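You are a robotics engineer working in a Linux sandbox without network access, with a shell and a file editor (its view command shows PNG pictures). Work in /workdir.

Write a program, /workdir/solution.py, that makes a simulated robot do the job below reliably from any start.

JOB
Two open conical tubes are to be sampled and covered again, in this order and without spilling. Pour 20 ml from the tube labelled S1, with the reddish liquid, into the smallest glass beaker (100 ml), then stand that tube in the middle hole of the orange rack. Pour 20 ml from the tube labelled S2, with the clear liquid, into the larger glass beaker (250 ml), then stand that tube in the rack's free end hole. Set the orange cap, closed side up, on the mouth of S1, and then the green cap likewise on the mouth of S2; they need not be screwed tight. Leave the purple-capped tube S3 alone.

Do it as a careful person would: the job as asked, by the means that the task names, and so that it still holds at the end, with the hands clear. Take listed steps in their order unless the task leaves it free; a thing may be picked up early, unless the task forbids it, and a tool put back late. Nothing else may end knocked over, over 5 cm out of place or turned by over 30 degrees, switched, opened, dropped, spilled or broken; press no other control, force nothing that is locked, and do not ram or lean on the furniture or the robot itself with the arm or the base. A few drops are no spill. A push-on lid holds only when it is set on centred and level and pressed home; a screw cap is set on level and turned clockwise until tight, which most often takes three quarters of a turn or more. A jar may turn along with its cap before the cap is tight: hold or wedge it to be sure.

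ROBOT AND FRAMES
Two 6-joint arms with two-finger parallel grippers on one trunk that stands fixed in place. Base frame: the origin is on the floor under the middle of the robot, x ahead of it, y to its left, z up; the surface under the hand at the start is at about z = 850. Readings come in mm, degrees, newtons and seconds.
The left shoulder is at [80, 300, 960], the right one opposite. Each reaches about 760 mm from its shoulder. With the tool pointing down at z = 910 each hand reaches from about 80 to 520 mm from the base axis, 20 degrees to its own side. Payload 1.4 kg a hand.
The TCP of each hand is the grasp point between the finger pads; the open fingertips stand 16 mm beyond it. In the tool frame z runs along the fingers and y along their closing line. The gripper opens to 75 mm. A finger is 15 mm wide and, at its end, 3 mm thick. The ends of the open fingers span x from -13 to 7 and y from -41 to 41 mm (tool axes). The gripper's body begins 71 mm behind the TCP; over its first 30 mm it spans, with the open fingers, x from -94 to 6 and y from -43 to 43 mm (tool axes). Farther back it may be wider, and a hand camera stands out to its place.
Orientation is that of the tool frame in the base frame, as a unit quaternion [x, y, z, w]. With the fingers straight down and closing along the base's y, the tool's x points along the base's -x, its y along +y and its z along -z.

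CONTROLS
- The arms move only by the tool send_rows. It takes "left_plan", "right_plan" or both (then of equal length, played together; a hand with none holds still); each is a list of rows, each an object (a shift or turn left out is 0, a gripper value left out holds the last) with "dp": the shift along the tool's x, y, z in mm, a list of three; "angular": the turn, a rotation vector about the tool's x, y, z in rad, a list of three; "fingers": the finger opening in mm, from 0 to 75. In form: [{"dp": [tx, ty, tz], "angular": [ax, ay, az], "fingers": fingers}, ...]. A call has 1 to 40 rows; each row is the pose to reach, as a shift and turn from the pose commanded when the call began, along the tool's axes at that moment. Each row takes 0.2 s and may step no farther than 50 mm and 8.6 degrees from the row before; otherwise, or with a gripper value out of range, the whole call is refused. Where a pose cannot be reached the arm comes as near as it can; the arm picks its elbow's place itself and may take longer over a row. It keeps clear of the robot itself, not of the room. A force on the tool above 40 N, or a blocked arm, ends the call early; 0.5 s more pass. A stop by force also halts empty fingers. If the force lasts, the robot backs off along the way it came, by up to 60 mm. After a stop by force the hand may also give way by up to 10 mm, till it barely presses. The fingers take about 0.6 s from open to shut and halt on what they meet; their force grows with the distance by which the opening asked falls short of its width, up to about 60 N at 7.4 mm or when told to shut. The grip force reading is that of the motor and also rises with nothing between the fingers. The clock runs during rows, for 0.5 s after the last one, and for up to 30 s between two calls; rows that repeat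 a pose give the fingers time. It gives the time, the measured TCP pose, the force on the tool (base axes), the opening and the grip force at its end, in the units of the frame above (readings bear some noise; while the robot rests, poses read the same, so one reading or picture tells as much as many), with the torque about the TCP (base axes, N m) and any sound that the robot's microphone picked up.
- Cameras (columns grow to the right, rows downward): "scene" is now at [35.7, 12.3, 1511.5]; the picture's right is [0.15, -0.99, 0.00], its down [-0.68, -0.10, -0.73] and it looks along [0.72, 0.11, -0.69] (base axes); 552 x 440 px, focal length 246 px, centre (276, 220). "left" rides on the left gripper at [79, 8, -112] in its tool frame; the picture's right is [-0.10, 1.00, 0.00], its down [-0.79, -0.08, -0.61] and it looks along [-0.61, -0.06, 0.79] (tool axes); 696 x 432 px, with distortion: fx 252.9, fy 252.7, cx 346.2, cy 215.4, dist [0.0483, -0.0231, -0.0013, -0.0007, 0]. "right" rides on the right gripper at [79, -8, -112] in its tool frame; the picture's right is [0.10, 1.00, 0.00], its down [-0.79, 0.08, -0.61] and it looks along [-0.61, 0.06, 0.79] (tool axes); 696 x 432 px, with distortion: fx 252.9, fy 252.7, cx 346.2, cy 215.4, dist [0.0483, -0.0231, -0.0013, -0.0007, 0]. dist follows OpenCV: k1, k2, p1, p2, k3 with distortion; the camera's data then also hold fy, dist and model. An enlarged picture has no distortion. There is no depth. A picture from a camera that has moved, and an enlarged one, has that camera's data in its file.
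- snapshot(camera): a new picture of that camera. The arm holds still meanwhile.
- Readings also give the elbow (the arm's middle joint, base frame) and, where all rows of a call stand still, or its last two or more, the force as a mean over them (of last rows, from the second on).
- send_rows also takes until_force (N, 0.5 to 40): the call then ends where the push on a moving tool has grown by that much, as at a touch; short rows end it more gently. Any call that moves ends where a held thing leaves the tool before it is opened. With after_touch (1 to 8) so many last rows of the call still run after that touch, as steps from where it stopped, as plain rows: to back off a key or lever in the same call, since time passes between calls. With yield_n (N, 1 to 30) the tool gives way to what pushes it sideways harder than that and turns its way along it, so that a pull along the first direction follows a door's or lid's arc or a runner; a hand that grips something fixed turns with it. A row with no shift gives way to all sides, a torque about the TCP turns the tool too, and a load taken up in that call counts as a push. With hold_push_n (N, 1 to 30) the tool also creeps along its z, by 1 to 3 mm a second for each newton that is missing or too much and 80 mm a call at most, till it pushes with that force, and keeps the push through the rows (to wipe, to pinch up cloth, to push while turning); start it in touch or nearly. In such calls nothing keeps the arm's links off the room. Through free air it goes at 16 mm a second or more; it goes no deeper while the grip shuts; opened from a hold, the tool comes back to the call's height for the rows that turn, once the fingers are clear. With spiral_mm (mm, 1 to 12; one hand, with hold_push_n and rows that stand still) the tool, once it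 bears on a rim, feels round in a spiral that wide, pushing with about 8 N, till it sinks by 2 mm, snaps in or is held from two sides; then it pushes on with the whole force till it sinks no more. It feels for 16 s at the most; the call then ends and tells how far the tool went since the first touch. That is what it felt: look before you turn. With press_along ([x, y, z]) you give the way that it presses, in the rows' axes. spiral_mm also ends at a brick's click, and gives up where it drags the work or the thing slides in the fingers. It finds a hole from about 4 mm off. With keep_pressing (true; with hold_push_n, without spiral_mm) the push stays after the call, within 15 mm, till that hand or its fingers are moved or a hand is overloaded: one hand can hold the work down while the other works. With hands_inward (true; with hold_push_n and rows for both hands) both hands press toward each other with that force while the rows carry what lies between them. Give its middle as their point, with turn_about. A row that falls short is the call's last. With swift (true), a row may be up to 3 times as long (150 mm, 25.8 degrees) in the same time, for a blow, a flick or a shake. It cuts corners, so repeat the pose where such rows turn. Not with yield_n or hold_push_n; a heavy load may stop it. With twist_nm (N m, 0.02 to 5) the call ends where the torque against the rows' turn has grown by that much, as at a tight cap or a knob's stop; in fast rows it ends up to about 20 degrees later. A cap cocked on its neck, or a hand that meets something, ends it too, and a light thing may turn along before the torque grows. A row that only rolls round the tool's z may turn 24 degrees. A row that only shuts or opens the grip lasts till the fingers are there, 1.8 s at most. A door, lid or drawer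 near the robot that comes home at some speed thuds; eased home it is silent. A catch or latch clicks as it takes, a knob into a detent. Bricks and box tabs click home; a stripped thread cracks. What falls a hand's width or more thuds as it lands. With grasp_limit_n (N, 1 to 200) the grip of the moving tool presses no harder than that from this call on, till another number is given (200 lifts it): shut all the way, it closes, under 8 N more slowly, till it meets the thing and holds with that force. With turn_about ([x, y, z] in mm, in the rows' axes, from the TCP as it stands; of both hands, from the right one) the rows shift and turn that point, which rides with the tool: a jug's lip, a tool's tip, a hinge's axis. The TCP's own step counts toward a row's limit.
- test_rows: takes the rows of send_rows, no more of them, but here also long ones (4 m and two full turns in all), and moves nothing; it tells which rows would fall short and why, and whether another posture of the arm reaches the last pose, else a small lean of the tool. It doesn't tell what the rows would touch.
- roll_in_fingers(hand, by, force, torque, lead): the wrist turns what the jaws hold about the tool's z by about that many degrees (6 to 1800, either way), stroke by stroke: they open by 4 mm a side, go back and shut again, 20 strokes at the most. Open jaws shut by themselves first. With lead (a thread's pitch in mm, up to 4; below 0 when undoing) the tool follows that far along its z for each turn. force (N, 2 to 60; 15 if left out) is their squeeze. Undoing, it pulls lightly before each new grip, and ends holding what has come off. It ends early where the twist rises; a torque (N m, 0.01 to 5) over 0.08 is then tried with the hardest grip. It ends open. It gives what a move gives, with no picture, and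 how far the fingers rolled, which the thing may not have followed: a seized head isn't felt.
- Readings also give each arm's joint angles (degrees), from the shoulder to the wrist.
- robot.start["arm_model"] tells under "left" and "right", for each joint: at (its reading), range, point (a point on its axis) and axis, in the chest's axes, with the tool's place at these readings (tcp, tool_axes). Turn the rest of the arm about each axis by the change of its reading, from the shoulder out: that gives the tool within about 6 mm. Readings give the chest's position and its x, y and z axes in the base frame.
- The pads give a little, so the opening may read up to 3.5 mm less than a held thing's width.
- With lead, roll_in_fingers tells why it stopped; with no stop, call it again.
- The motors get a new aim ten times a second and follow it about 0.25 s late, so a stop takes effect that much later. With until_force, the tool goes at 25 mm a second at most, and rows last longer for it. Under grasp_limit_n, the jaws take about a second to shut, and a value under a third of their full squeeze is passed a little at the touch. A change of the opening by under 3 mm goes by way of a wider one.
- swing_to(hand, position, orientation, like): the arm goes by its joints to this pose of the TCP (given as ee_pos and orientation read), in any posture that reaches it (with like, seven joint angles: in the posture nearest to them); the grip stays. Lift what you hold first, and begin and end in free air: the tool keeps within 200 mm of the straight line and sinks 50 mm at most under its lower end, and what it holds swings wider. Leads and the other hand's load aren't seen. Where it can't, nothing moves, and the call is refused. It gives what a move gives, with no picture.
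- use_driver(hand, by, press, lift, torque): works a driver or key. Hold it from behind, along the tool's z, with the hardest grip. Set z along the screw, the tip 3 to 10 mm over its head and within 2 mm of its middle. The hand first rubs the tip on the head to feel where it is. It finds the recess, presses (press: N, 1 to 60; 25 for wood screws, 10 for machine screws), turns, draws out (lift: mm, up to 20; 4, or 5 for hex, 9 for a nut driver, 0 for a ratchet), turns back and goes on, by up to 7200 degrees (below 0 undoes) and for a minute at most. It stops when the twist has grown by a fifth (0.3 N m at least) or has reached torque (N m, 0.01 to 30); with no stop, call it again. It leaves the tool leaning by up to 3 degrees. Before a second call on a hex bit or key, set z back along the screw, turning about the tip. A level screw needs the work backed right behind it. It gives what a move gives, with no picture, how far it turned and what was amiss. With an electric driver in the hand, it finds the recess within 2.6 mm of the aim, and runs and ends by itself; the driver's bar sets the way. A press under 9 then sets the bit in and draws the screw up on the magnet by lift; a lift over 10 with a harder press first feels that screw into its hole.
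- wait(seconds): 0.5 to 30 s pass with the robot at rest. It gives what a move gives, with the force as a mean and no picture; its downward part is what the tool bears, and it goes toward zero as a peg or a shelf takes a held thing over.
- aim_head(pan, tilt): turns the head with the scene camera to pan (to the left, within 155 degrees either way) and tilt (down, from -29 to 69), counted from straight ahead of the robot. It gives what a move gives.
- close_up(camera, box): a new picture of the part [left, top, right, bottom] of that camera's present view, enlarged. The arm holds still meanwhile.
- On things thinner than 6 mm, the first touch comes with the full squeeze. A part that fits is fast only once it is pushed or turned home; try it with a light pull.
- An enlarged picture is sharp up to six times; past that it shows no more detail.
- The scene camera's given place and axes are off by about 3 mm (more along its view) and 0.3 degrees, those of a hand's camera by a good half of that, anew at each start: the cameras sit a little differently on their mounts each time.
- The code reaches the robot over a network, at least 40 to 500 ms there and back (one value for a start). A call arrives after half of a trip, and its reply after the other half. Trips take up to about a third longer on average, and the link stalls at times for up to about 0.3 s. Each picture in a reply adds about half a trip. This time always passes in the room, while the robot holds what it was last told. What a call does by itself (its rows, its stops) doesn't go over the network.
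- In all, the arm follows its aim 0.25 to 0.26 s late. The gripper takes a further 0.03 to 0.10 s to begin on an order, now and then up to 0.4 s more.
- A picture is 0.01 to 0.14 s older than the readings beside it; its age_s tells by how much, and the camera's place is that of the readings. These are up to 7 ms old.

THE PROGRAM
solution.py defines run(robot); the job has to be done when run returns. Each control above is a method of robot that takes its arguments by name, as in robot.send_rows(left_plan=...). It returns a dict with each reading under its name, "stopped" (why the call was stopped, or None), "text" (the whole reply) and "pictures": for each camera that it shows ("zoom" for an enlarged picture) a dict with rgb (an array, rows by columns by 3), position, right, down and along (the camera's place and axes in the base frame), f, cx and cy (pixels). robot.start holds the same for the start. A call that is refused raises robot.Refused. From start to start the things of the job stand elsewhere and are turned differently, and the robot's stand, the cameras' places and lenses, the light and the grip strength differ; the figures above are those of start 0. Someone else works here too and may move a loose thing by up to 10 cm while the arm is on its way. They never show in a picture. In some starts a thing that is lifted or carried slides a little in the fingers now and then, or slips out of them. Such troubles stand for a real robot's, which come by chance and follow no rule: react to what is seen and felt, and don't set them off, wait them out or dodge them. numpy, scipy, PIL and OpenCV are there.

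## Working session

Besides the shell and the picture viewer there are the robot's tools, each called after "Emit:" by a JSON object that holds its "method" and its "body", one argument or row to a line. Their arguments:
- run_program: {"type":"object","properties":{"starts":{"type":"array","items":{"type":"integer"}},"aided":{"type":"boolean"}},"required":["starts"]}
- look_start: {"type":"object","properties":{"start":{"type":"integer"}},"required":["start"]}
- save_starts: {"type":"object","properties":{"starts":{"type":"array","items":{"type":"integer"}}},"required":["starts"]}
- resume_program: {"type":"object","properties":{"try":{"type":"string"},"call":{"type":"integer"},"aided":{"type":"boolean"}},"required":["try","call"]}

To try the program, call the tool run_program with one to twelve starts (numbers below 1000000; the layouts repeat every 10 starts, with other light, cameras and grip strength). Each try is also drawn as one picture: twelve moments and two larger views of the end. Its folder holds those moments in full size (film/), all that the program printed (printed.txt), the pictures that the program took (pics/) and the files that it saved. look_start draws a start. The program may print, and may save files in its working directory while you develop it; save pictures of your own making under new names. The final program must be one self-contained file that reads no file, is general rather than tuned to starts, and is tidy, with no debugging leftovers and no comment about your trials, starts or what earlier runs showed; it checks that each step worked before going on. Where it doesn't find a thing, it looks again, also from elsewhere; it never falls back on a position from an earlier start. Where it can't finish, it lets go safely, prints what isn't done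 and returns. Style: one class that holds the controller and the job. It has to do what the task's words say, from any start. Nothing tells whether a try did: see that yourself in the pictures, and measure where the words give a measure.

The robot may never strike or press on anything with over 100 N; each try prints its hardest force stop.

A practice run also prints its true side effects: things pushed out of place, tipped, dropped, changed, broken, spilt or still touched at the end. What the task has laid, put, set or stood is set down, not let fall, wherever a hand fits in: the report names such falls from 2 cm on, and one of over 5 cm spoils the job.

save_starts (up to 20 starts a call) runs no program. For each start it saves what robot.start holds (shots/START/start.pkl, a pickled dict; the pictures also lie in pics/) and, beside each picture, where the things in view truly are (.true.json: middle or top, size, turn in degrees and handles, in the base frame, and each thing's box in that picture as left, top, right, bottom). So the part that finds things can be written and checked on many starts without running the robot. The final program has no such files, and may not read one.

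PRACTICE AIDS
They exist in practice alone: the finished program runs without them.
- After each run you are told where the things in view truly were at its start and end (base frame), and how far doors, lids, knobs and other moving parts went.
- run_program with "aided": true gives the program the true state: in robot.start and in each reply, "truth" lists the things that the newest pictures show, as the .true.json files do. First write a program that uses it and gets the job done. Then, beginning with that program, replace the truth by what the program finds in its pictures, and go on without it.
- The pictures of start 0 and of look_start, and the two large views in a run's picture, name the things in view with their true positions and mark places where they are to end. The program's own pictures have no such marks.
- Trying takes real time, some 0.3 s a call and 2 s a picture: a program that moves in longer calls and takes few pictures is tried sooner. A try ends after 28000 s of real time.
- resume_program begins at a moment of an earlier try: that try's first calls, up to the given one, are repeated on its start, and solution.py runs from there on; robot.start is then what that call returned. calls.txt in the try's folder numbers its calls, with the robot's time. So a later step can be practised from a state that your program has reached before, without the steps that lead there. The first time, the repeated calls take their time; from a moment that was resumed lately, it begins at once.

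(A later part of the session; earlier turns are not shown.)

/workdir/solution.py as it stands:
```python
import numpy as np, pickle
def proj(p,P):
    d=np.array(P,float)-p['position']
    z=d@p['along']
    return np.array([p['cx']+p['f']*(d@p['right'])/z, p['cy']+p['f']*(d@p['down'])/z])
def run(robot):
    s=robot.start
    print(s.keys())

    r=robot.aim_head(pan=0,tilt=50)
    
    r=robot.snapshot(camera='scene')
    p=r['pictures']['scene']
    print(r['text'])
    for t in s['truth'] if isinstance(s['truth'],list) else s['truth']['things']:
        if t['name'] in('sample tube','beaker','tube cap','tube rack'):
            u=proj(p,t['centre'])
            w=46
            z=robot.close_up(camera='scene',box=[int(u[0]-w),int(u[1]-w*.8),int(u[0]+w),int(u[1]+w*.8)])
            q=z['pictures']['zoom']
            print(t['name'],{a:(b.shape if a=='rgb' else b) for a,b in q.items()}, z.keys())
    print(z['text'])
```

Emit:
{"method": "run_program", "body": {
  "starts": [0],
  "aided": true
}}

```text
start 0: the program ran to its end; ended at 2 s after 11 calls; force stops 0; side effects: none; picture: runs/003_start0/film.png
truly, at the start (base frame, mm): sample tube middle [608.0, -211.0, 906.0], turned -131.0 degrees; beaker middle [658.0, -113.0, 886.0], turned 34.0 degrees; tube rack hole 3 top [430.0, -50.0, 854.0], turned -90.0 degrees; sample tube middle [548.0, 138.0, 906.0], turned -178.0 degrees; beaker middle [541.0, 11.0, 898.0], turned -131.0 degrees; tube rack hole 1 top [430.0, 34.0, 854.0], turned -90.0 degrees; tube cap middle [460.0, 130.0, 856.0], turned -90.0 degrees; tube cap middle [480.0, 200.0, 856.0], turned -90.0 degrees; sample tube middle [430.0, -134.0, 910.0], turned -90.0 degrees; tube cap middle [430.0, -134.0, 964.0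], turned -90.0 degrees; tube rack middle [430.0, -50.0, 877.0], turned -90.0 degrees; tip drawer middle [575.0, 450.0, 716.0], slid to 0.0 (shut 0.0, open 380.0); sponge middle [750.0, -290.0, 866.0]; lab cleaner bottle trigger middle [743.0, -395.0, 1030.0], turned to -0.0 degrees (shut 0.0, open 20.0); pipette stand middle [740.0, 450.0, 959.0], turned -90.0 degrees; hand pipette middle [740.0, 450.0, 985.0], turned -90.0 degrees
truly, at the end (base frame, mm): sample tube middle [608.0, -211.0, 906.0], turned -131.0 degrees; beaker middle [658.0, -113.0, 886.0], turned 34.0 degrees; tube rack hole 3 top [430.0, -50.0, 854.0], turned -90.0 degrees; sample tube middle [548.0, 138.0, 906.0], turned -178.0 degrees; beaker middle [541.0, 11.0, 898.0], turned -131.0 degrees; tube rack hole 1 top [430.0, 34.0, 854.0], turned -90.0 degrees; tube cap middle [460.0, 130.0, 856.0], turned -90.0 degrees; tube cap middle [480.0, 200.0, 856.0], turned -90.0 degrees; sample tube middle [430.0, -134.0, 910.0], turned -90.0 degrees; tube cap middle [430.0, -134.0, 964.0], turned -90.0 degrees; tube rack middle [430.0, -50.0, 877.0], turned -90.0 degrees; tip drawer middle [575.0, 450.0, 716.0], slid to 0.0 (shut 0.0, open 380.0); sponge middle [750.0, -290.0, 866.0]; lab cleaner bottle trigger middle [743.0, -395.0, 1030.0], turned to -0.0 degrees (shut 0.0, open 20.0); pipette stand middle [740.0, 450.0, 959.0], turned -90.0 degrees; hand pipette middle [740.0, 450.0, 985.0], turned -90.0 degrees
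truly, parts that move: tip drawer slides from 0 (shut) to 380 (open) mm: 0 at the start, 0 to 0 on the way, 0 at the end; lab cleaner bottle trigger turns from 0 (shut) to 20 (open) degrees: -0 at the start, -0 to -0 on the way, -0 at the end
4, 'cx': 540.0, 'cy': 247.0, 'age_s': 0.133, 'rgb': (440, 552, 3)} dict_keys(['stopped', 'text', '6.00 times; it has an f, cx and cy of its own', 'truth', 'pictures'])
beaker {'position': array([ 3.1000e+01, -1.0000e-01,  1.5021e+03]), 'right': array([-0.0016, -1.    ,  0.    ]), 'down': array([-0.7662,  0.0012, -0.6426]), 'along': array([ 0.6426, -0.001 , -0.7662]), 'f': 1460.1, 'cx': 299.8, 'cy': 225.9, 'age_s': 0.12, 'rgb': (440, 552, 3)} dict_keys(['stopped', 'text', '5.95 times; it has an f, cx and cy of its own', 'truth', 'pictures'])
tube cap {'position': array([ 3.1000e+01, -1.0000e-01,  1.5021e+03]), 'right': array([-0.0016, -1.    ,  0.    ]), 'down': array([-0.7662,  0.0012, -0.6426]), 'along': array([ 0.6426, -0.001 , -0.7662]), 'f': 1460.1, 'cx': 525.7, 'cy': 59.5, 'age_s': 0.109, 'rgb': (440, 552, 3)} dict_keys(['stopped', 'text', '5.95 times; it has an f, cx and cy of its own', 'truth', 'pictures'])
tube cap {'position': array([ 3.1000e+01, -1.0000e-01,  1.5021e+03]), 'right': array([-0.0016, -1.    ,  0.    ]), 'down': array([-0.7662,  0.0012, -0.6426]), 'along': array([ 0.6426, -0.001 , -0.7662]), 'f': 1460.1, 'cx': 650.6, 'cy': 89.2, 'age_s': 0.119, 'rgb': (440, 552, 3)} dict_keys(['stopped', 'text', '5.95 times; it has an f, cx and cy of its own', 'truth', 'pictures'])
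sample tube {'position': array([ 3.1000e+01, -1.0000e-01,  1.5021e+03]), 'right': array([-0.0016, -1.    ,  0.    ]), 'down': array([-0.7662,  0.0012, -0.6426]), 'along': array([ 0.6426, -0.001 , -0.7662]), 'f': 1473.4, 'cx': 0.0, 'cy': 67.0, 'age_s': 0.129, 'rgb': (440, 552, 3)} dict_keys(['stopped', 'text', '6.00 times; it has an f, cx and cy of its own', 'truth', 'pictures'])
tube cap {'position': array([ 3.1000e+01, -1.0000e-01,  1.5021e+03]), 'right': array([-0.0016, -1.    ,  0.    ]), 'down': array([-0.7662,  0.0012, -0.6426]), 'along': array([ 0.6426, -0.001 , -0.7662]), 'f': 1460.1, 'cx': -9.4, 'cy': 136.8, 'age_s': 0.139, 'rgb': (440, 552, 3)} dict_keys(['stopped', 'text', '5.95 times; it has an f, cx and cy of its own', 'truth', 'pictures'])
tube rack {'position': array([ 3.1000e+01, -1.0000e-01,  1.5021e+03]), 'right': array([-0.0016, -1.    ,  0.    ]), 'down': array([-0.7662,  0.0012, -0.6426]), 'along': array([ 0.6426, -0.001 , -0.7662]), 'f': 1473.4, 'cx': 180.0, 'cy': 31.0, 'age_s': 0.115, 'rgb': (440, 552, 3)} dict_keys(['stopped', 'text', '6.00 times; it has an f, cx and cy of its own', 'truth', 'pictures'])
6.00 times; it has an f, cx and cy of its own
```

```bash
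cd /workdir; ls runs/003_start0 runs/003_start0/*/; cat runs/003_start0/calls.txt; cat > tmp/mont.py <<'E'
import sys, cv2, numpy as np
out=sys.argv[1]; n=int(sys.argv[2]); sc=float(sys.argv[3]); fs=sys.argv[4:]
ims=[cv2.imread(f) for f in fs]
h=max(i.shape[0] for i in ims); w=max(i.shape[1] for i in ims)
R=(len(ims)+n-1)//n
m=np.zeros((R*h,n*w,3),np.uint8)
for k,(i,f) in enumerate(zip(ims,fs)):
    i=i.copy(); cv2.putText(i,f.split('/')[-1][:-4],(4,16),0,0.55,(255,0,255),2)
    m[k//n*h:k//n*h+i.shape[0],k%n*w:k%n*w+i.shape[1]]=i
cv2.imwrite(out,cv2.resize(m,None,fx=sc,fy=sc,interpolation=cv2.INTER_AREA if sc<1 else cv2.INTER_CUBIC))
E
python3 tmp/mont.py tmp/m.png 3 1 runs/003_start0/pics/*zoom.png
```

```text
runs/003_start0:
calls.txt
film
film.png
pics
printed.txt
solution.py

runs/003_start0/film/:
00_0s.png
01_0s.png
02_0s.png
03_1s.png
04_1s.png
05_1s.png
06_1s.png
07_1s.png
08_1s.png
09_2s.png
10_2s.png
11_2s.png

runs/003_start0/pics/:
000_left.json
000_left.png
000_right.json
000_right.png
000_scene.json
000_scene.png
002_scene.json
002_scene.png
003_zoom.json
003_zoom.png
004_zoom.json
004_zoom.png
005_zoom.json
005_zoom.png
006_zoom.json
006_zoom.png
007_zoom.json
007_zoom.png
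008_zoom.json
008_zoom.png
009_zoom.json
009_zoom.png
010_zoom.json
010_zoom.png
011_zoom.json
011_zoom.png
1 1.2 s aim_head
2 1.2 s snapshot
3 1.4 s close_up
4 1.5 s close_up
5 1.6 s close_up
6 1.7 s close_up
7 1.8 s close_up
8 1.9 s close_up
9 2.0 s close_up
10 2.1 s close_up
11 2.2 s close_up
```

View /workdir/tmp/m.png

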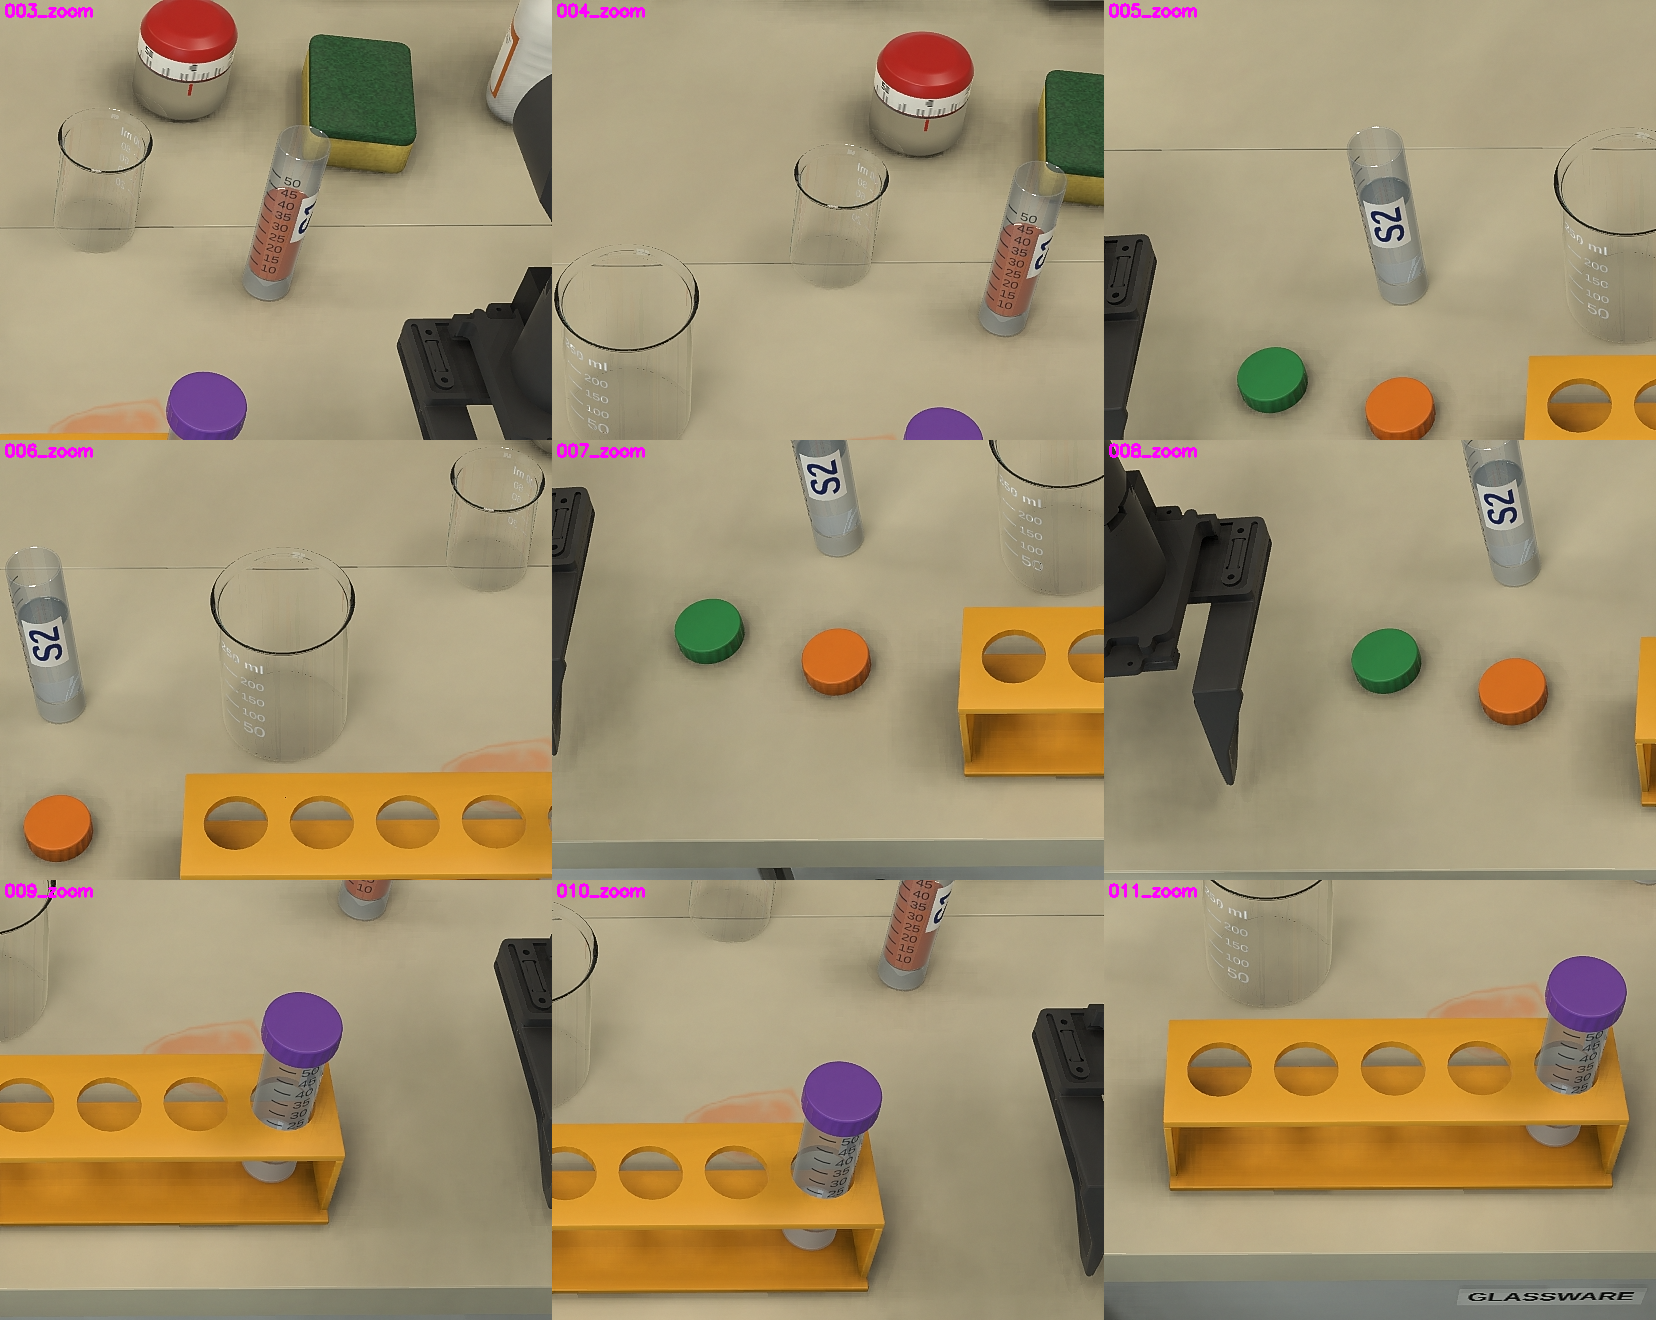

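View /workdir/runs/003_start0/film.png

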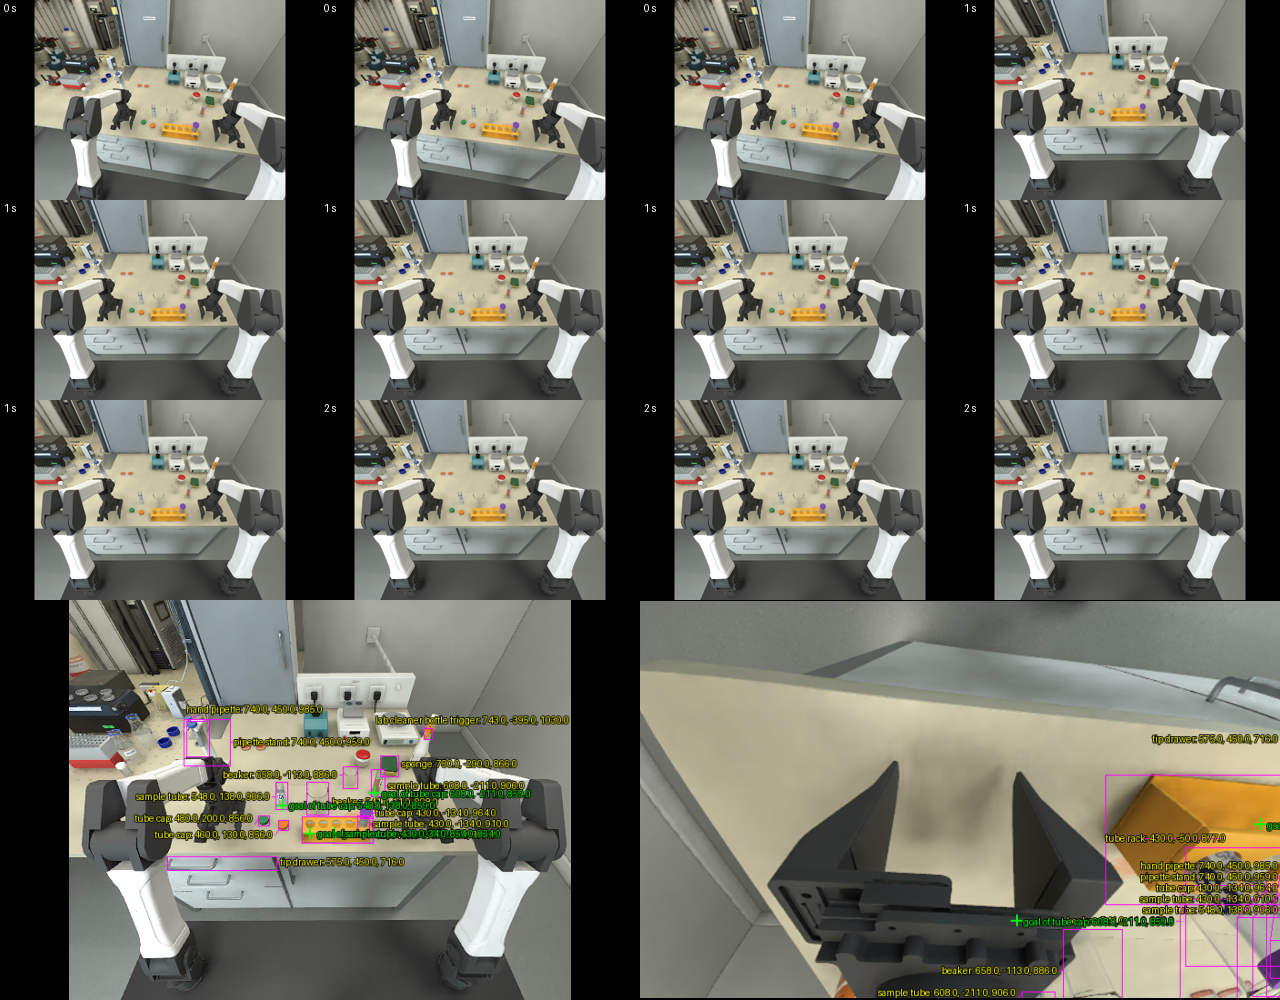

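```bash
cd /workdir; python3 - <<'E'
import pickle, numpy as np, cv2
ims=[]
for s in range(4,10):
    d=pickle.load(open(f'shots/{s}/start.pkl','rb'))
    ims.append(d['pictures']['scene']['rgb'][60:400,:])
m=np.vstack([np.hstack(ims[k:k+2]) for k in (0,2,4)])
cv2.imwrite(f'tmp/m.png',cv2.resize(m[:,:,::-1],None,fx=1.4,fy=1.4,interpolation=cv2.INTER_CUBIC))
for s in range(0,20,3):
    d=pickle.load(open(f'shots/{s}/start.pkl','rb'))
    for h in ('left','right'):
        p=d['pictures'][h]
        from scipy.spatial.transform import Rotation as R
        Rm=R.from_quat(d[h+'_orientation']).as_matrix()
        print(s,h,np.round(Rm.T@(p['position']-d[h+'_ee_pos']),1),np.round(Rm.T@p['along'],3),np.round(Rm.T@p['right'],3),p['f'],p['cx'],p['cy'],p['dist'],p['rgb'].shape)
E
```

```text
0 left [  79.5    7.7 -112. ] [-0.61 -0.06  0.79] [-0.097  0.995  0.   ] 252.9 346.2 215.4 [ 0.0483 -0.0231 -0.0013 -0.0007  0.    ] (432, 696, 3)
0 right [  79.4   -7.5 -111.4] [-0.609  0.062  0.791] [ 0.099  0.995 -0.001] 252.9 346.2 215.4 [ 0.0483 -0.0231 -0.0013 -0.0007  0.    ] (432, 696, 3)
3 left [  79.2    8.3 -111.9] [-0.609 -0.062  0.791] [-0.099  0.995  0.002] 252.9 346.2 215.4 [ 0.0483 -0.0231 -0.0013 -0.0007  0.    ] (432, 696, 3)
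3 right [  79.4   -7.3 -111.5] [-0.608  0.06   0.791] [0.099 0.995 0.   ] 252.9 346.2 215.4 [ 0.0483 -0.0231 -0.0013 -0.0007  0.    ] (432, 696, 3)
6 left [  78.6    7.2 -111.7] [-0.608 -0.059  0.792] [-0.097  0.995  0.001] 252.9 346.2 215.4 [ 0.0483 -0.0231 -0.0013 -0.0007  0.    ] (432, 696, 3)
6 right [  79.2   -8.9 -111. ] [-0.608  0.06   0.792] [ 0.097  0.995 -0.   ] 252.9 346.2 215.4 [ 0.0483 -0.0231 -0.0013 -0.0007  0.    ] (432, 696, 3)
9 left [  78.4    7.3 -112.2] [-0.609 -0.057  0.791] [-0.096  0.995 -0.002] 252.9 346.2 215.4 [ 0.0483 -0.0231 -0.0013 -0.0007  0.    ] (432, 696, 3)
9 right [  78.4   -8.3 -111.5] [-0.609  0.058  0.791] [0.097 0.995 0.001] 252.9 346.2 215.4 [ 0.0483 -0.0231 -0.0013 -0.0007  0.    ] (432, 696, 3)
12 left [  78.8    7.2 -112.1] [-0.61  -0.059  0.79 ] [-0.096  0.995  0.001] 252.9 346.2 215.4 [ 0.0483 -0.0231 -0.0013 -0.0007  0.    ] (432, 696, 3)
12 right [  78.5   -8.4 -111.2] [-0.608  0.059  0.792] [0.097 0.995 0.   ] 252.9 346.2 215.4 [ 0.0483 -0.0231 -0.0013 -0.0007  0.    ] (432, 696, 3)
15 left [  78.6    8.2 -111.9] [-0.61  -0.058  0.79 ] [-0.098  0.995 -0.003] 252.9 346.2 215.4 [ 0.0483 -0.0231 -0.0013 -0.0007  0.    ] (432, 696, 3)
15 right [  78.    -7.3 -111.5] [-0.609  0.06   0.791] [ 0.097  0.995 -0.   ] 252.9 346.2 215.4 [ 0.0483 -0.0231 -0.0013 -0.0007  0.    ] (432, 696, 3)
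18 left [  78.3    7.3 -112. ] [-0.609 -0.062  0.791] [-0.099  0.995  0.001] 252.9 346.2 215.4 [ 0.0483 -0.0231 -0.0013 -0.0007  0.    ] (432, 696, 3)
18 right [  78.6   -8.4 -111.4] [-0.609  0.058  0.791] [0.096 0.995 0.001] 252.9 346.2 215.4 [ 0.0483 -0.0231 -0.0013 -0.0007  0.    ] (432, 696, 3)
```

View /workdir/tmp/m.png

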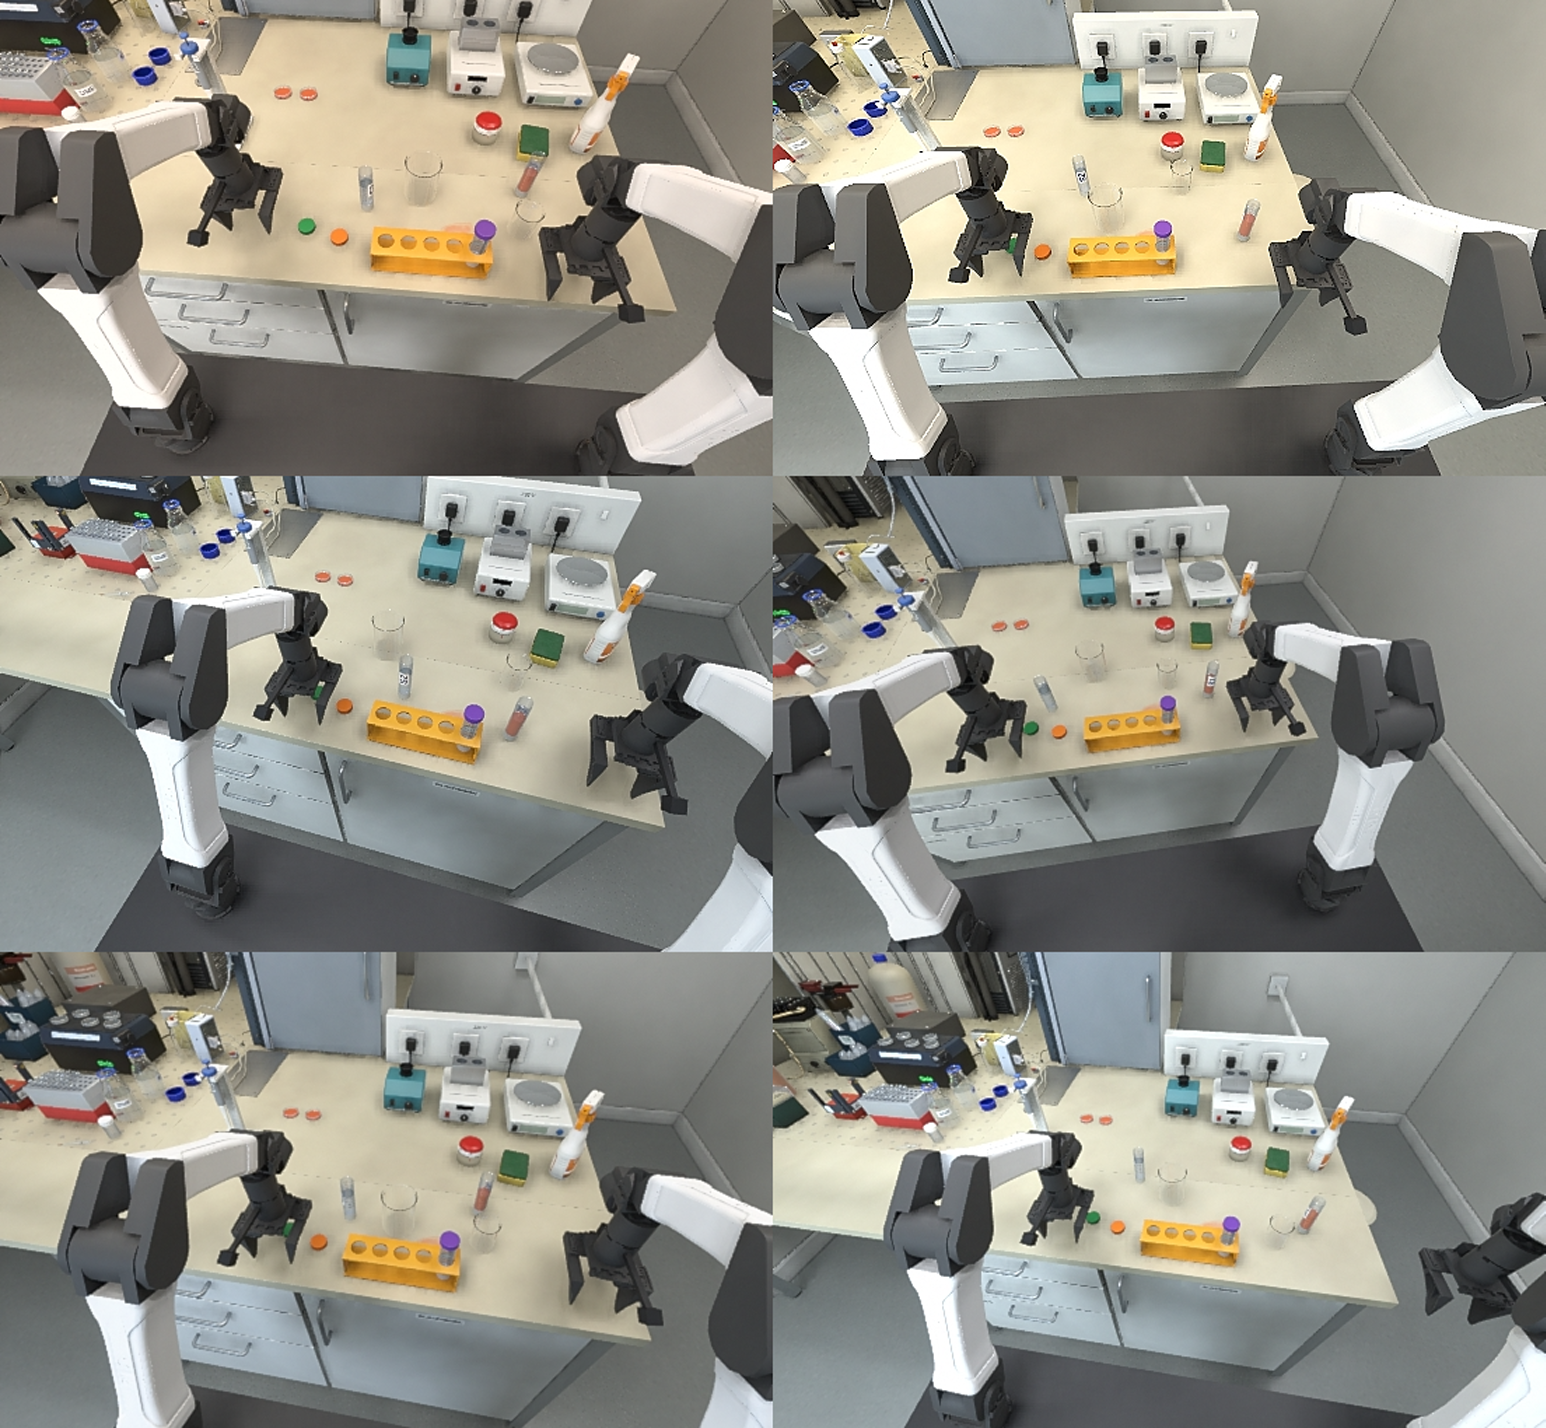

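```bash
cd /workdir; python3 - <<'E'
import pickle, numpy as np
np.set_printoptions(precision=2,suppress=True,linewidth=150)
from scipy.spatial.transform import Rotation as R
def fk(m,q):
    T=np.eye(4); out=[]
    for i in range(7):
        a=np.array(m['axis'][i]); p=np.array(m['point'][i])
        out.append((T[:3,:3]@p+T[:3,3],T[:3,:3]@a))
        if not a.any(): continue
        Rm=R.from_rotvec(a/np.linalg.norm(a)*np.radians(q[i]-m['at'][i])).as_matrix()
        S=np.eye(4); S[:3,:3]=Rm; S[:3,3]=p-Rm@p
        T=T@S
    return T[:3,:3]@np.array(m['tcp'])+T[:3,3], T[:3,:3]@np.array(m['tool_axes']).T,out
for s in (0,3,9,14):
    d=pickle.load(open(f'shots/{s}/start.pkl','rb'))
    for h in ('left','right'):
        m=d['arm_model'][h]
        p,Rm,o=fk(m,[0,0,0,90,0,90,0])
        print(s,h,p,Rm.T.ravel(), m['at'])
        print('   ',[tuple(np.round(a,1).tolist()) for a,b in o])
        print('   ',[tuple(np.round(b,2).tolist()) for a,b in o])
E
```

```text
0 left [565.27 300.05 280.  ] [-0. -0. -1. -0.  1. -0.  1.  0. -0.] [-0.18, 26.69, 0.0, 93.1, 59.62, 89.47, -0.3]
    [(60.0, 300.0, -40.9), (80.0, 299.9, 0.0), (80.0, 299.9, 0.0), (80.0, 300.0, 264.0), (325.0, 300.0, 324.0), (399.0, 300.0, 363.5), (434.3, 300.0, 324.0)]
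    [(0.0, 0.0, -1.0), (-0.0, 1.0, 0.0), (0.0, 0.0, 0.0), (-0.0, 1.0, 0.0), (-0.0, 1.0, 0.0), (0.0, 0.0, 1.0), (-1.0, -0.0, 0.0)]
0 right [ 565.25 -300.08  279.99] [ 0.  0. -1.  0.  1.  0.  1. -0.  0.] [-0.27, 26.73, 0.0, 93.35, 59.73, 90.45, -0.31]
    [(60.0, -300.0, -40.9), (80.0, -300.0, 0.0), (80.0, -300.0, 0.0), (80.0, -299.9, 264.0), (325.0, -300.0, 324.0), (398.9, -300.0, 363.5), (434.3, -300.0, 324.0)]
    [(0.0, 0.0, 1.0), (0.0, 1.0, 0.0), (0.0, 0.0, 0.0), (0.0, 1.0, -0.0), (0.0, 1.0, -0.0), (0.0, -0.0, -1.0), (1.0, -0.0, 0.0)]
3 left [565.35 300.03 279.92] [-0.  0. -1. -0.  1.  0.  1.  0. -0.] [0.23, 26.58, 0.0, 93.19, 60.12, 90.3, -0.22]
    [(60.0, 300.0, -40.9), (80.0, 300.0, 0.0), (80.0, 300.0, 0.0), (80.0, 299.9, 264.0), (325.0, 300.0, 324.0), (399.0, 300.0, 363.4), (434.3, 300.0, 324.0)]
    [(0.0, 0.0, -1.0), (-0.0, 1.0, 0.0), (0.0, 0.0, 0.0), (-0.0, 1.0, 0.0), (-0.0, 1.0, 0.0), (0.0, 0.0, 1.0), (-1.0, -0.0, 0.0)]
3 right [ 565.3  -299.99  279.95] [-0. -0. -1.  0.  1.  0.  1. -0. -0.] [0.21, 7.87, 0.0, 118.33, 53.49, 90.41, -0.28]
    [(60.0, -300.0, -40.9), (80.0, -300.0, 0.0), (80.0, -300.0, 0.0), (80.1, -300.0, 264.0), (325.0, -300.0, 324.0), (399.0, -300.0, 363.5), (434.3, -300.0, 324.0)]
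    [(0.0, 0.0, 1.0), (-0.0, 1.0, 0.0), (0.0, 0.0, 0.0), (-0.0, 1.0, -0.0), (-0.0, 1.0, -0.0), (-0.0, -0.0, -1.0), (1.0, -0.0, -0.0)]
9 left [565.33 300.05 280.04] [ 0. -0. -1. -0.  1.  0.  1.  0.  0.] [0.11, 26.69, 0.0, 93.29, 59.82, 90.45, -0.27]
    [(60.0, 300.0, -40.9), (80.0, 299.9, -0.0), (80.0, 299.9, -0.0), (80.0, 300.0, 264.0), (325.0, 300.0, 324.1), (399.0, 300.0, 363.5), (434.3, 300.1, 324.1)]
    [(0.0, 0.0, -1.0), (-0.0, 1.0, 0.0), (0.0, 0.0, 0.0), (-0.0, 1.0, -0.0), (-0.0, 1.0, -0.0), (-0.0, -0.0, 1.0), (-1.0, -0.0, -0.0)]
9 right [ 565.37 -299.98  280.01] [ 0.  0. -1. -0.  1.  0.  1.  0.  0.] [-36.57, 28.28, 0.0, 90.31, 60.84, 90.25, -36.55]
    [(60.0, -300.0, -40.9), (80.0, -300.0, -0.0), (80.0, -300.0, -0.0), (80.0, -300.0, 264.0), (325.0, -300.0, 324.1), (399.0, -300.0, 363.6), (434.3, -300.0, 324.0)]
    [(0.0, 0.0, 1.0), (-0.0, 1.0, 0.0), (0.0, 0.0, 0.0), (-0.0, 1.0, 0.0), (-0.0, 1.0, 0.0), (-0.0, 0.0, -1.0), (1.0, 0.0, 0.0)]
14 left [565.31 299.92 280.02] [ 0. -0. -1.  0.  1. -0.  1. -0.  0.] [0.36, 26.24, 0.0, 91.6, 61.65, 90.52, -0.26]
    [(60.0, 300.0, -40.9), (80.0, 299.9, 0.0), (80.0, 299.9, 0.0), (80.0, 300.0, 264.0), (325.0, 300.0, 324.1), (399.0, 299.9, 363.5), (434.3, 300.0, 324.0)]
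    [(0.0, 0.0, -1.0), (0.0, 1.0, 0.0), (0.0, 0.0, 0.0), (0.0, 1.0, 0.0), (0.0, 1.0, 0.0), (-0.0, -0.0, 1.0), (-1.0, 0.0, -0.0)]
14 right [ 565.34 -299.94  280.01] [-0. -0. -1. -0.  1. -0.  1.  0. -0.] [-0.19, 7.8, 0.0, 118.17, 53.19, 89.65, -0.19]
    [(60.0, -300.0, -40.9), (80.0, -299.9, 0.0), (80.0, -299.9, 0.0), (80.0, -300.0, 264.0), (325.1, -299.9, 324.0), (399.0, -300.0, 363.5), (434.4, -299.9, 324.0)]
    [(0.0, 0.0, 1.0), (-0.0, 1.0, 0.0), (0.0, 0.0, 0.0), (-0.0, 1.0, 0.0), (-0.0, 1.0, 0.0), (-0.0, 0.0, -1.0), (1.0, 0.0, -0.0)]
```

```bash
cd /workdir; mkdir -p dev; cat > dev/kin.py <<'E'
import numpy as np, cv2
from scipy.spatial.transform import Rotation
def rot(axis, deg):
    a=np.asarray(axis,float)
    return Rotation.from_rotvec(a/np.linalg.norm(a)*np.radians(deg)).as_matrix()
X,Y,Z=np.eye(3)
R0=np.array([[0,0,1],[0,1,0],[-1,0,0.]])
SIDE={'left':1,'right':-1}
LO=np.array([-148,-88,2,-88,2,-118.]); HI=np.array([148,118,175,88,178,118.])
def canon(hand,q7):
    q=np.array(q7,float)[[0,1,3,4,5,6]]
    if hand=='left': q[0]*=-1; q[4]=180-q[4]; q[5]*=-1
    return q
def fk(hand,q):
    A=rot(Z,q[0]); p=np.array([60,300*SIDE[hand],960.])+A@[20,0,0]
    A=A@rot(Y,q[1]); p=p+A@[0,0,264]
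    A=A@rot(Y,q[2]-90); p=p+A@[245,0,60]
    A=A@rot(Y,q[3]); p=p+A@[74,0,0]
    A=A@rot(Z,90-q[4])@rot(X,q[5])@R0
    return p+A@[44,0,166.3],A
def ik(hand,p,R):
    w=p-R@[44,0,166.3]-[60,300*SIDE[hand],960.]
    q1=np.arctan2(w[1],w[0]); A=rot(Z,np.degrees(q1))
    B=A.T@R@R0.T
    z=B[:,0]
    yaw=np.arcsin(np.clip(z[1],-1,1)); pitch=np.arctan2(-z[2],z[0])
    q6=np.arctan2(-B[1,2],B[1,1])
    r=np.hypot(w[0],w[1])-20-74*np.cos(pitch); h=w[2]+74*np.sin(pitch)
    L1,L2=264,np.hypot(245,60); d=np.hypot(r,h)
    c=(d*d-L1*L1-L2*L2)/(2*L1*L2)
    if abs(c)>1: return None
    e=np.arccos(c)
    q2=np.arctan2(r,h)-np.arctan2(L2*np.sin(e),L1+L2*np.cos(e))
    q3=e+np.arctan2(60,245)
    q4=pitch-(q2+q3-np.pi/2)
    return np.degrees([q1,q2,q3,q4,np.pi/2-yaw,q6])
def aim(yaw,pitch,roll=0):
    return rot(Z,yaw)@rot(Y,pitch)@rot(X,roll)@R0
E
cat > dev/explib.py <<'E'
import pickle, time
np.set_printoptions(precision=1,suppress=True,linewidth=160)
class Rig:
    def __init__(s,robot):
        s.robot=robot; s.last=robot.start; s.log=[]
        s.cmd={h:s.read(h) for h in SIDE}
    def read(s,h):
        return fk(h,canon(h,s.last[h+'_joint angles']))
    def read2(s,h):
        return np.array(s.last[h+'_ee_pos']),Rotation.from_quat(s.last[h+'_orientation']).as_matrix()
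    def move(s,h,p=None,R=None,fingers=None,speed=30,turn=6,hold=1,**kw):
        p0,A=s.cmd[h]
        p=p0 if p is None else np.array(p,float); R=A if R is None else R
        dp=A.T@(p-p0); rv=Rotation.from_matrix(A.T@R).as_rotvec()
        n=int(max(1,np.ceil(np.linalg.norm(dp)/speed),np.ceil(np.degrees(np.linalg.norm(rv))/turn)))
        rows=[{'dp':(dp*min(k/n,1)).tolist(),'angular':(rv*min(k/n,1)).tolist()} for k in range(1,n+1+hold)]
        if fingers is not None:
            for r in rows: r['fingers']=float(fingers)
        r=s.robot.send_rows(**{h+'_plan':rows},**kw)
        s.last=r; s.cmd[h]=(p,R)
        if r['stopped']: print('STOP',r['stopped'])
        return r
    def err(s,h):
        p,R=s.read2(h); pc,Rc=s.cmd[h]
        return p-pc,np.degrees(Rotation.from_matrix(R@Rc.T).as_rotvec()),canon(h,s.last[h+'_joint angles'])-ik(h,pc,Rc)
    def snap(s,cam,tag='',box=None):
        r=s.robot.snapshot(camera=cam) if box is None else s.robot.close_up(camera=cam,box=[float(b) for b in box])
        p=list(r['pictures'].values())[0]
        s.log.append(dict(tag=tag,cam=cam,pic=p,truth=r.get('truth'),read={k:v for k,v in s.last.items() if k not in('pictures','text','truth')},cmd=dict(s.cmd)))
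        return p
    def save(s,name='log.pkl'):
        pickle.dump(s.log,open(name,'wb'))
E
cat > dev/e1.py <<'E'
def run(robot):
    g=Rig(robot)
    h='right'
    print(g.read(h)[0],g.read2(h)[0],ik(h,*g.read(h)),g.read('left')[0],g.read2('left')[0],ik('left',*g.read('left')))
    r=g.move(h); print(r['text'], r['pictures'].keys())
    print('hold',*g.err(h))
    p=g.cmd[h][0]
    g.move(h,p+[0,0,150]); print('up',*g.err(h))
    g.move(h,[420,-300,1020],aim(0,45)); print('pitch',*g.err(h))
    r=robot.wait(seconds=2); g.last=r; print('wait',*g.err(h))
    for ax in range(3):
        for d in [2,2,2,2,2,-2,-2,-2,-2,-2,-2,-2,-2]:
            g.move(h,g.cmd[h][0]+d*np.eye(3)[ax]); print(ax,d,g.read2(h)[0],*g.err(h),g.last[h+'_wrist_force'],g.last['time'])
    for d in [1,1,1,1,1,1,-1,-1,-1,-1,-1,-1,-1]:
        g.move(h,None,g.cmd[h][1]@rot(Z,d)); print('roll',d,g.read2(h)[0],*g.err(h),g.last[h+'_joint angles'][-1])
E
cat dev/kin.py dev/explib.py dev/e1.py > solution.py
```

```text
(no output)
```

Emit:
{"method": "run_program", "body": {
  "starts": [0]
}}

```text
start 0: the program ran to its end; ended at 59 s after 56 calls; force stops 0; side effects: none; picture: runs/004_start0/film.png
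truly, at the start (base frame, mm): sample tube middle [608.0, -211.0, 906.0], turned -131.0 degrees; beaker middle [658.0, -113.0, 886.0], turned 34.0 degrees; tube rack hole 3 top [430.0, -50.0, 854.0], turned -90.0 degrees; sample tube middle [548.0, 138.0, 906.0], turned -178.0 degrees; beaker middle [541.0, 11.0, 898.0], turned -131.0 degrees; tube rack hole 1 top [430.0, 34.0, 854.0], turned -90.0 degrees; tube cap middle [460.0, 130.0, 856.0], turned -90.0 degrees; tube cap middle [480.0, 200.0, 856.0], turned -90.0 degrees; sample tube middle [430.0, -134.0, 910.0], turned -90.0 degrees; tube cap middle [430.0, -134.0, 964.0], turned -90.0 degrees; tube rack middle [430.0, -50.0, 877.0], turned -90.0 degrees; tip drawer middle [575.0, 450.0, 716.0], slid to 0.0 (shut 0.0, open 380.0); sponge middle [750.0, -290.0, 866.0]; lab cleaner bottle trigger middle [743.0, -395.0, 1030.0], turned to -0.0 degrees (shut 0.0, open 20.0); pipette stand middle [740.0, 450.0, 959.0], turned -90.0 degrees; hand pipette middle [740.0, 450.0, 985.0], turned -90.0 degrees
truly, at the end (base frame, mm): sample tube middle [608.0, -211.0, 906.0], turned -131.0 degrees; beaker middle [658.0, -113.0, 886.0], turned 34.0 degrees; tube rack hole 3 top [430.0, -50.0, 854.0], turned -90.0 degrees; sample tube middle [548.0, 138.0, 906.0], turned -178.0 degrees; beaker middle [541.0, 11.0, 898.0], turned -131.0 degrees; tube rack hole 1 top [430.0, 34.0, 854.0], turned -90.0 degrees; tube cap middle [460.0, 130.0, 856.0], turned -90.0 degrees; tube cap middle [480.0, 200.0, 856.0], turned -90.0 degrees; tube cap middle [430.0, -134.0, 964.0], turned -90.0 degrees; sample tube middle [430.0, -134.0, 910.0], turned -90.0 degrees; tube rack middle [430.0, -50.0, 877.0], turned -90.0 degrees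; tip drawer middle [575.0, 450.0, 716.0], slid to 0.0 (shut 0.0, open 380.0); lab cleaner bottle trigger middle [743.0, -395.0, 1030.0], turned to -0.0 degrees (shut 0.0, open 20.0); sponge middle [750.0, -290.0, 866.0]; lab cleaner bottle middle [770.0, -410.0, 962.0], turned -30.0 degrees; pipette stand middle [740.0, 450.0, 959.0], turned -90.0 degrees
truly, parts that move: tip drawer slides from 0 (shut) to 380 (open) mm: 0 at the start, 0 to 0 on the way, 0 at the end; lab cleaner bottle trigger turns from 0 (shut) to 20 (open) degrees: -0 at the start, -0 to -0 on the way, -0 at the end; dial turns from 0 (shut) to 355 (open) degrees: 0 at the start, 0 to 0 on the way, 0 at the end
.3   1.  -32.3] [ 0.   0.5 -0.4] [ 0.3  0.3  6.9 -6.6  0.4  0.5] [0.4, -0.1, -1.7] 37.0
2 2 [ 413.7 -305.   998.4] [ -0.3   1.  -31.6] [ 0.   0.4 -0.4] [ 0.3  0.3  6.7 -6.6  0.4  0.5] [-0.3, 1.1, -2.6] 38.0
2 -2 [ 413.6 -305.   998.4] [ -0.4   1.  -29.6] [ 0.   0.4 -0.4] [ 0.3  0.3  6.3 -6.2  0.4  0.5] [1.6, 1.1, 0.0] 39.0
2 -2 [ 413.6 -305.5  998.4] [ -0.4   0.5 -27.6] [ 0.   0.4 -0.4] [ 0.2  0.3  5.8 -5.7  0.3  0.4] [1.8, -0.2, 0.5] 39.9
2 -2 [ 413.2 -305.6  997.9] [ -0.8   0.4 -26.1] [ 0.   0.3 -0.4] [ 0.2  0.1  5.6 -5.6  0.3  0.4] [2.8, 1.0, 1.2] 40.9
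2 -2 [ 412.9 -305.5  995.7] [ -1.1   0.5 -26.3] [ 0.   0.3 -0.4] [ 0.2  0.2  5.7 -5.5  0.3  0.4] [2.6, 0.9, 1.4] 41.9
2 -2 [ 412.8 -305.5  993.6] [ -1.2   0.5 -26.4] [ 0.   0.3 -0.4] [ 0.2  0.2  5.7 -5.6  0.3  0.4] [2.1, 0.8, 0.9] 42.9
2 -2 [ 413.3 -305.3  991.8] [ -0.7   0.7 -26.2] [ 0.   0.1 -0.4] [ 0.2  0.2  5.8 -5.8  0.3  0.4] [1.9, 0.1, 2.4] 43.8
2 -2 [ 412.8 -305.5  989.7] [ -1.2   0.5 -26.3] [ 0.1  0.2 -0.3] [ 0.2  0.2  5.7 -5.8  0.3  0.4] [1.2, 1.2, 1.5] 44.8
2 -2 [ 412.9 -305.4  989.3] [ -1.1   0.6 -24.7] [ 0.1  0.1 -0.3] [ 0.2  0.2  5.5 -5.4  0.3  0.4] [1.9, 0.8, 1.3] 45.8
roll 1 [ 413.3 -305.2  988.5] [ -0.7   0.8 -25.5] [-0.3 -0.   0. ] [ 0.3  0.2  5.7 -5.9  0.4  0. ] 0.0
roll 1 [ 413.8 -304.7  988.7] [ -0.2   1.3 -25.3] [-0.2 -0.2  0.2] [ 0.3  0.2  5.7 -6.   0.2 -0.1] 0.8
roll 1 [ 413.8 -303.9  988.5] [ -0.2   2.1 -25.5] [-0.3 -0.2  0.3] [ 0.5  0.3  5.7 -6.   0.3 -0. ] 1.7
roll 1 [ 414.  -304.4  988.5] [  0.    1.6 -25.5] [-0.4 -0.1  0.2] [ 0.4  0.3  5.6 -6.   0.4 -0.2] 2.4
roll 1 [ 414.  -303.9  988.6] [  0.    2.1 -25.4] [-0.5 -0.2  0.3] [ 0.6  0.3  5.6 -6.   0.5 -0.2] 3.3
roll 1 [ 414.  -304.4  988.6] [  0.    1.6 -25.4] [-0.4 -0.2  0.4] [ 0.4  0.3  5.6 -6.   0.3 -0.3] 4.1
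roll -1 [ 414.  -304.4  988.6] [  0.    1.6 -25.4] [ 0.3 -0.1 -0.2] [ 0.2  0.3  5.6 -6.   0.2  0.6] 4.1
roll -1 [ 414.  -304.5  988.5] [  0.    1.5 -25.5] [ 0.4 -0.1 -0.3] [ 0.1  0.2  5.7 -6.   0.1  0.7] 3.3
roll -1 [ 413.7 -305.2  988.4] [ -0.3   0.8 -25.6] [ 0.4 -0.1 -0.3] [ 0.1  0.2  5.8 -6.  -0.   0.5] 2.2
roll -1 [ 413.9 -306.1  988.7] [ -0.1  -0.1 -25.3] [ 0.4 -0.2 -0.2] [-0.1  0.2  5.8 -6.  -0.2  0.3] 1.2
roll -1 [ 413.9 -306.1  988.6] [ -0.1  -0.1 -25.4] [ 0.4 -0.2 -0.2] [-0.2  0.2  5.8 -6.  -0.3  0.3] 0.3
roll -1 [ 413.8 -306.5  988.6] [ -0.2  -0.5 -25.4] [ 0.5 -0.2 -0.3] [-0.3  0.2  5.8 -6.  -0.3  0.3] -0.6
roll -1 [ 413.9 -306.   988.6] [ -0.1   0.  -25.4] [ 0.3 -0.1 -0.4] [-0.1  0.2  5.8 -6.  -0.1  0.4] -1.4
```

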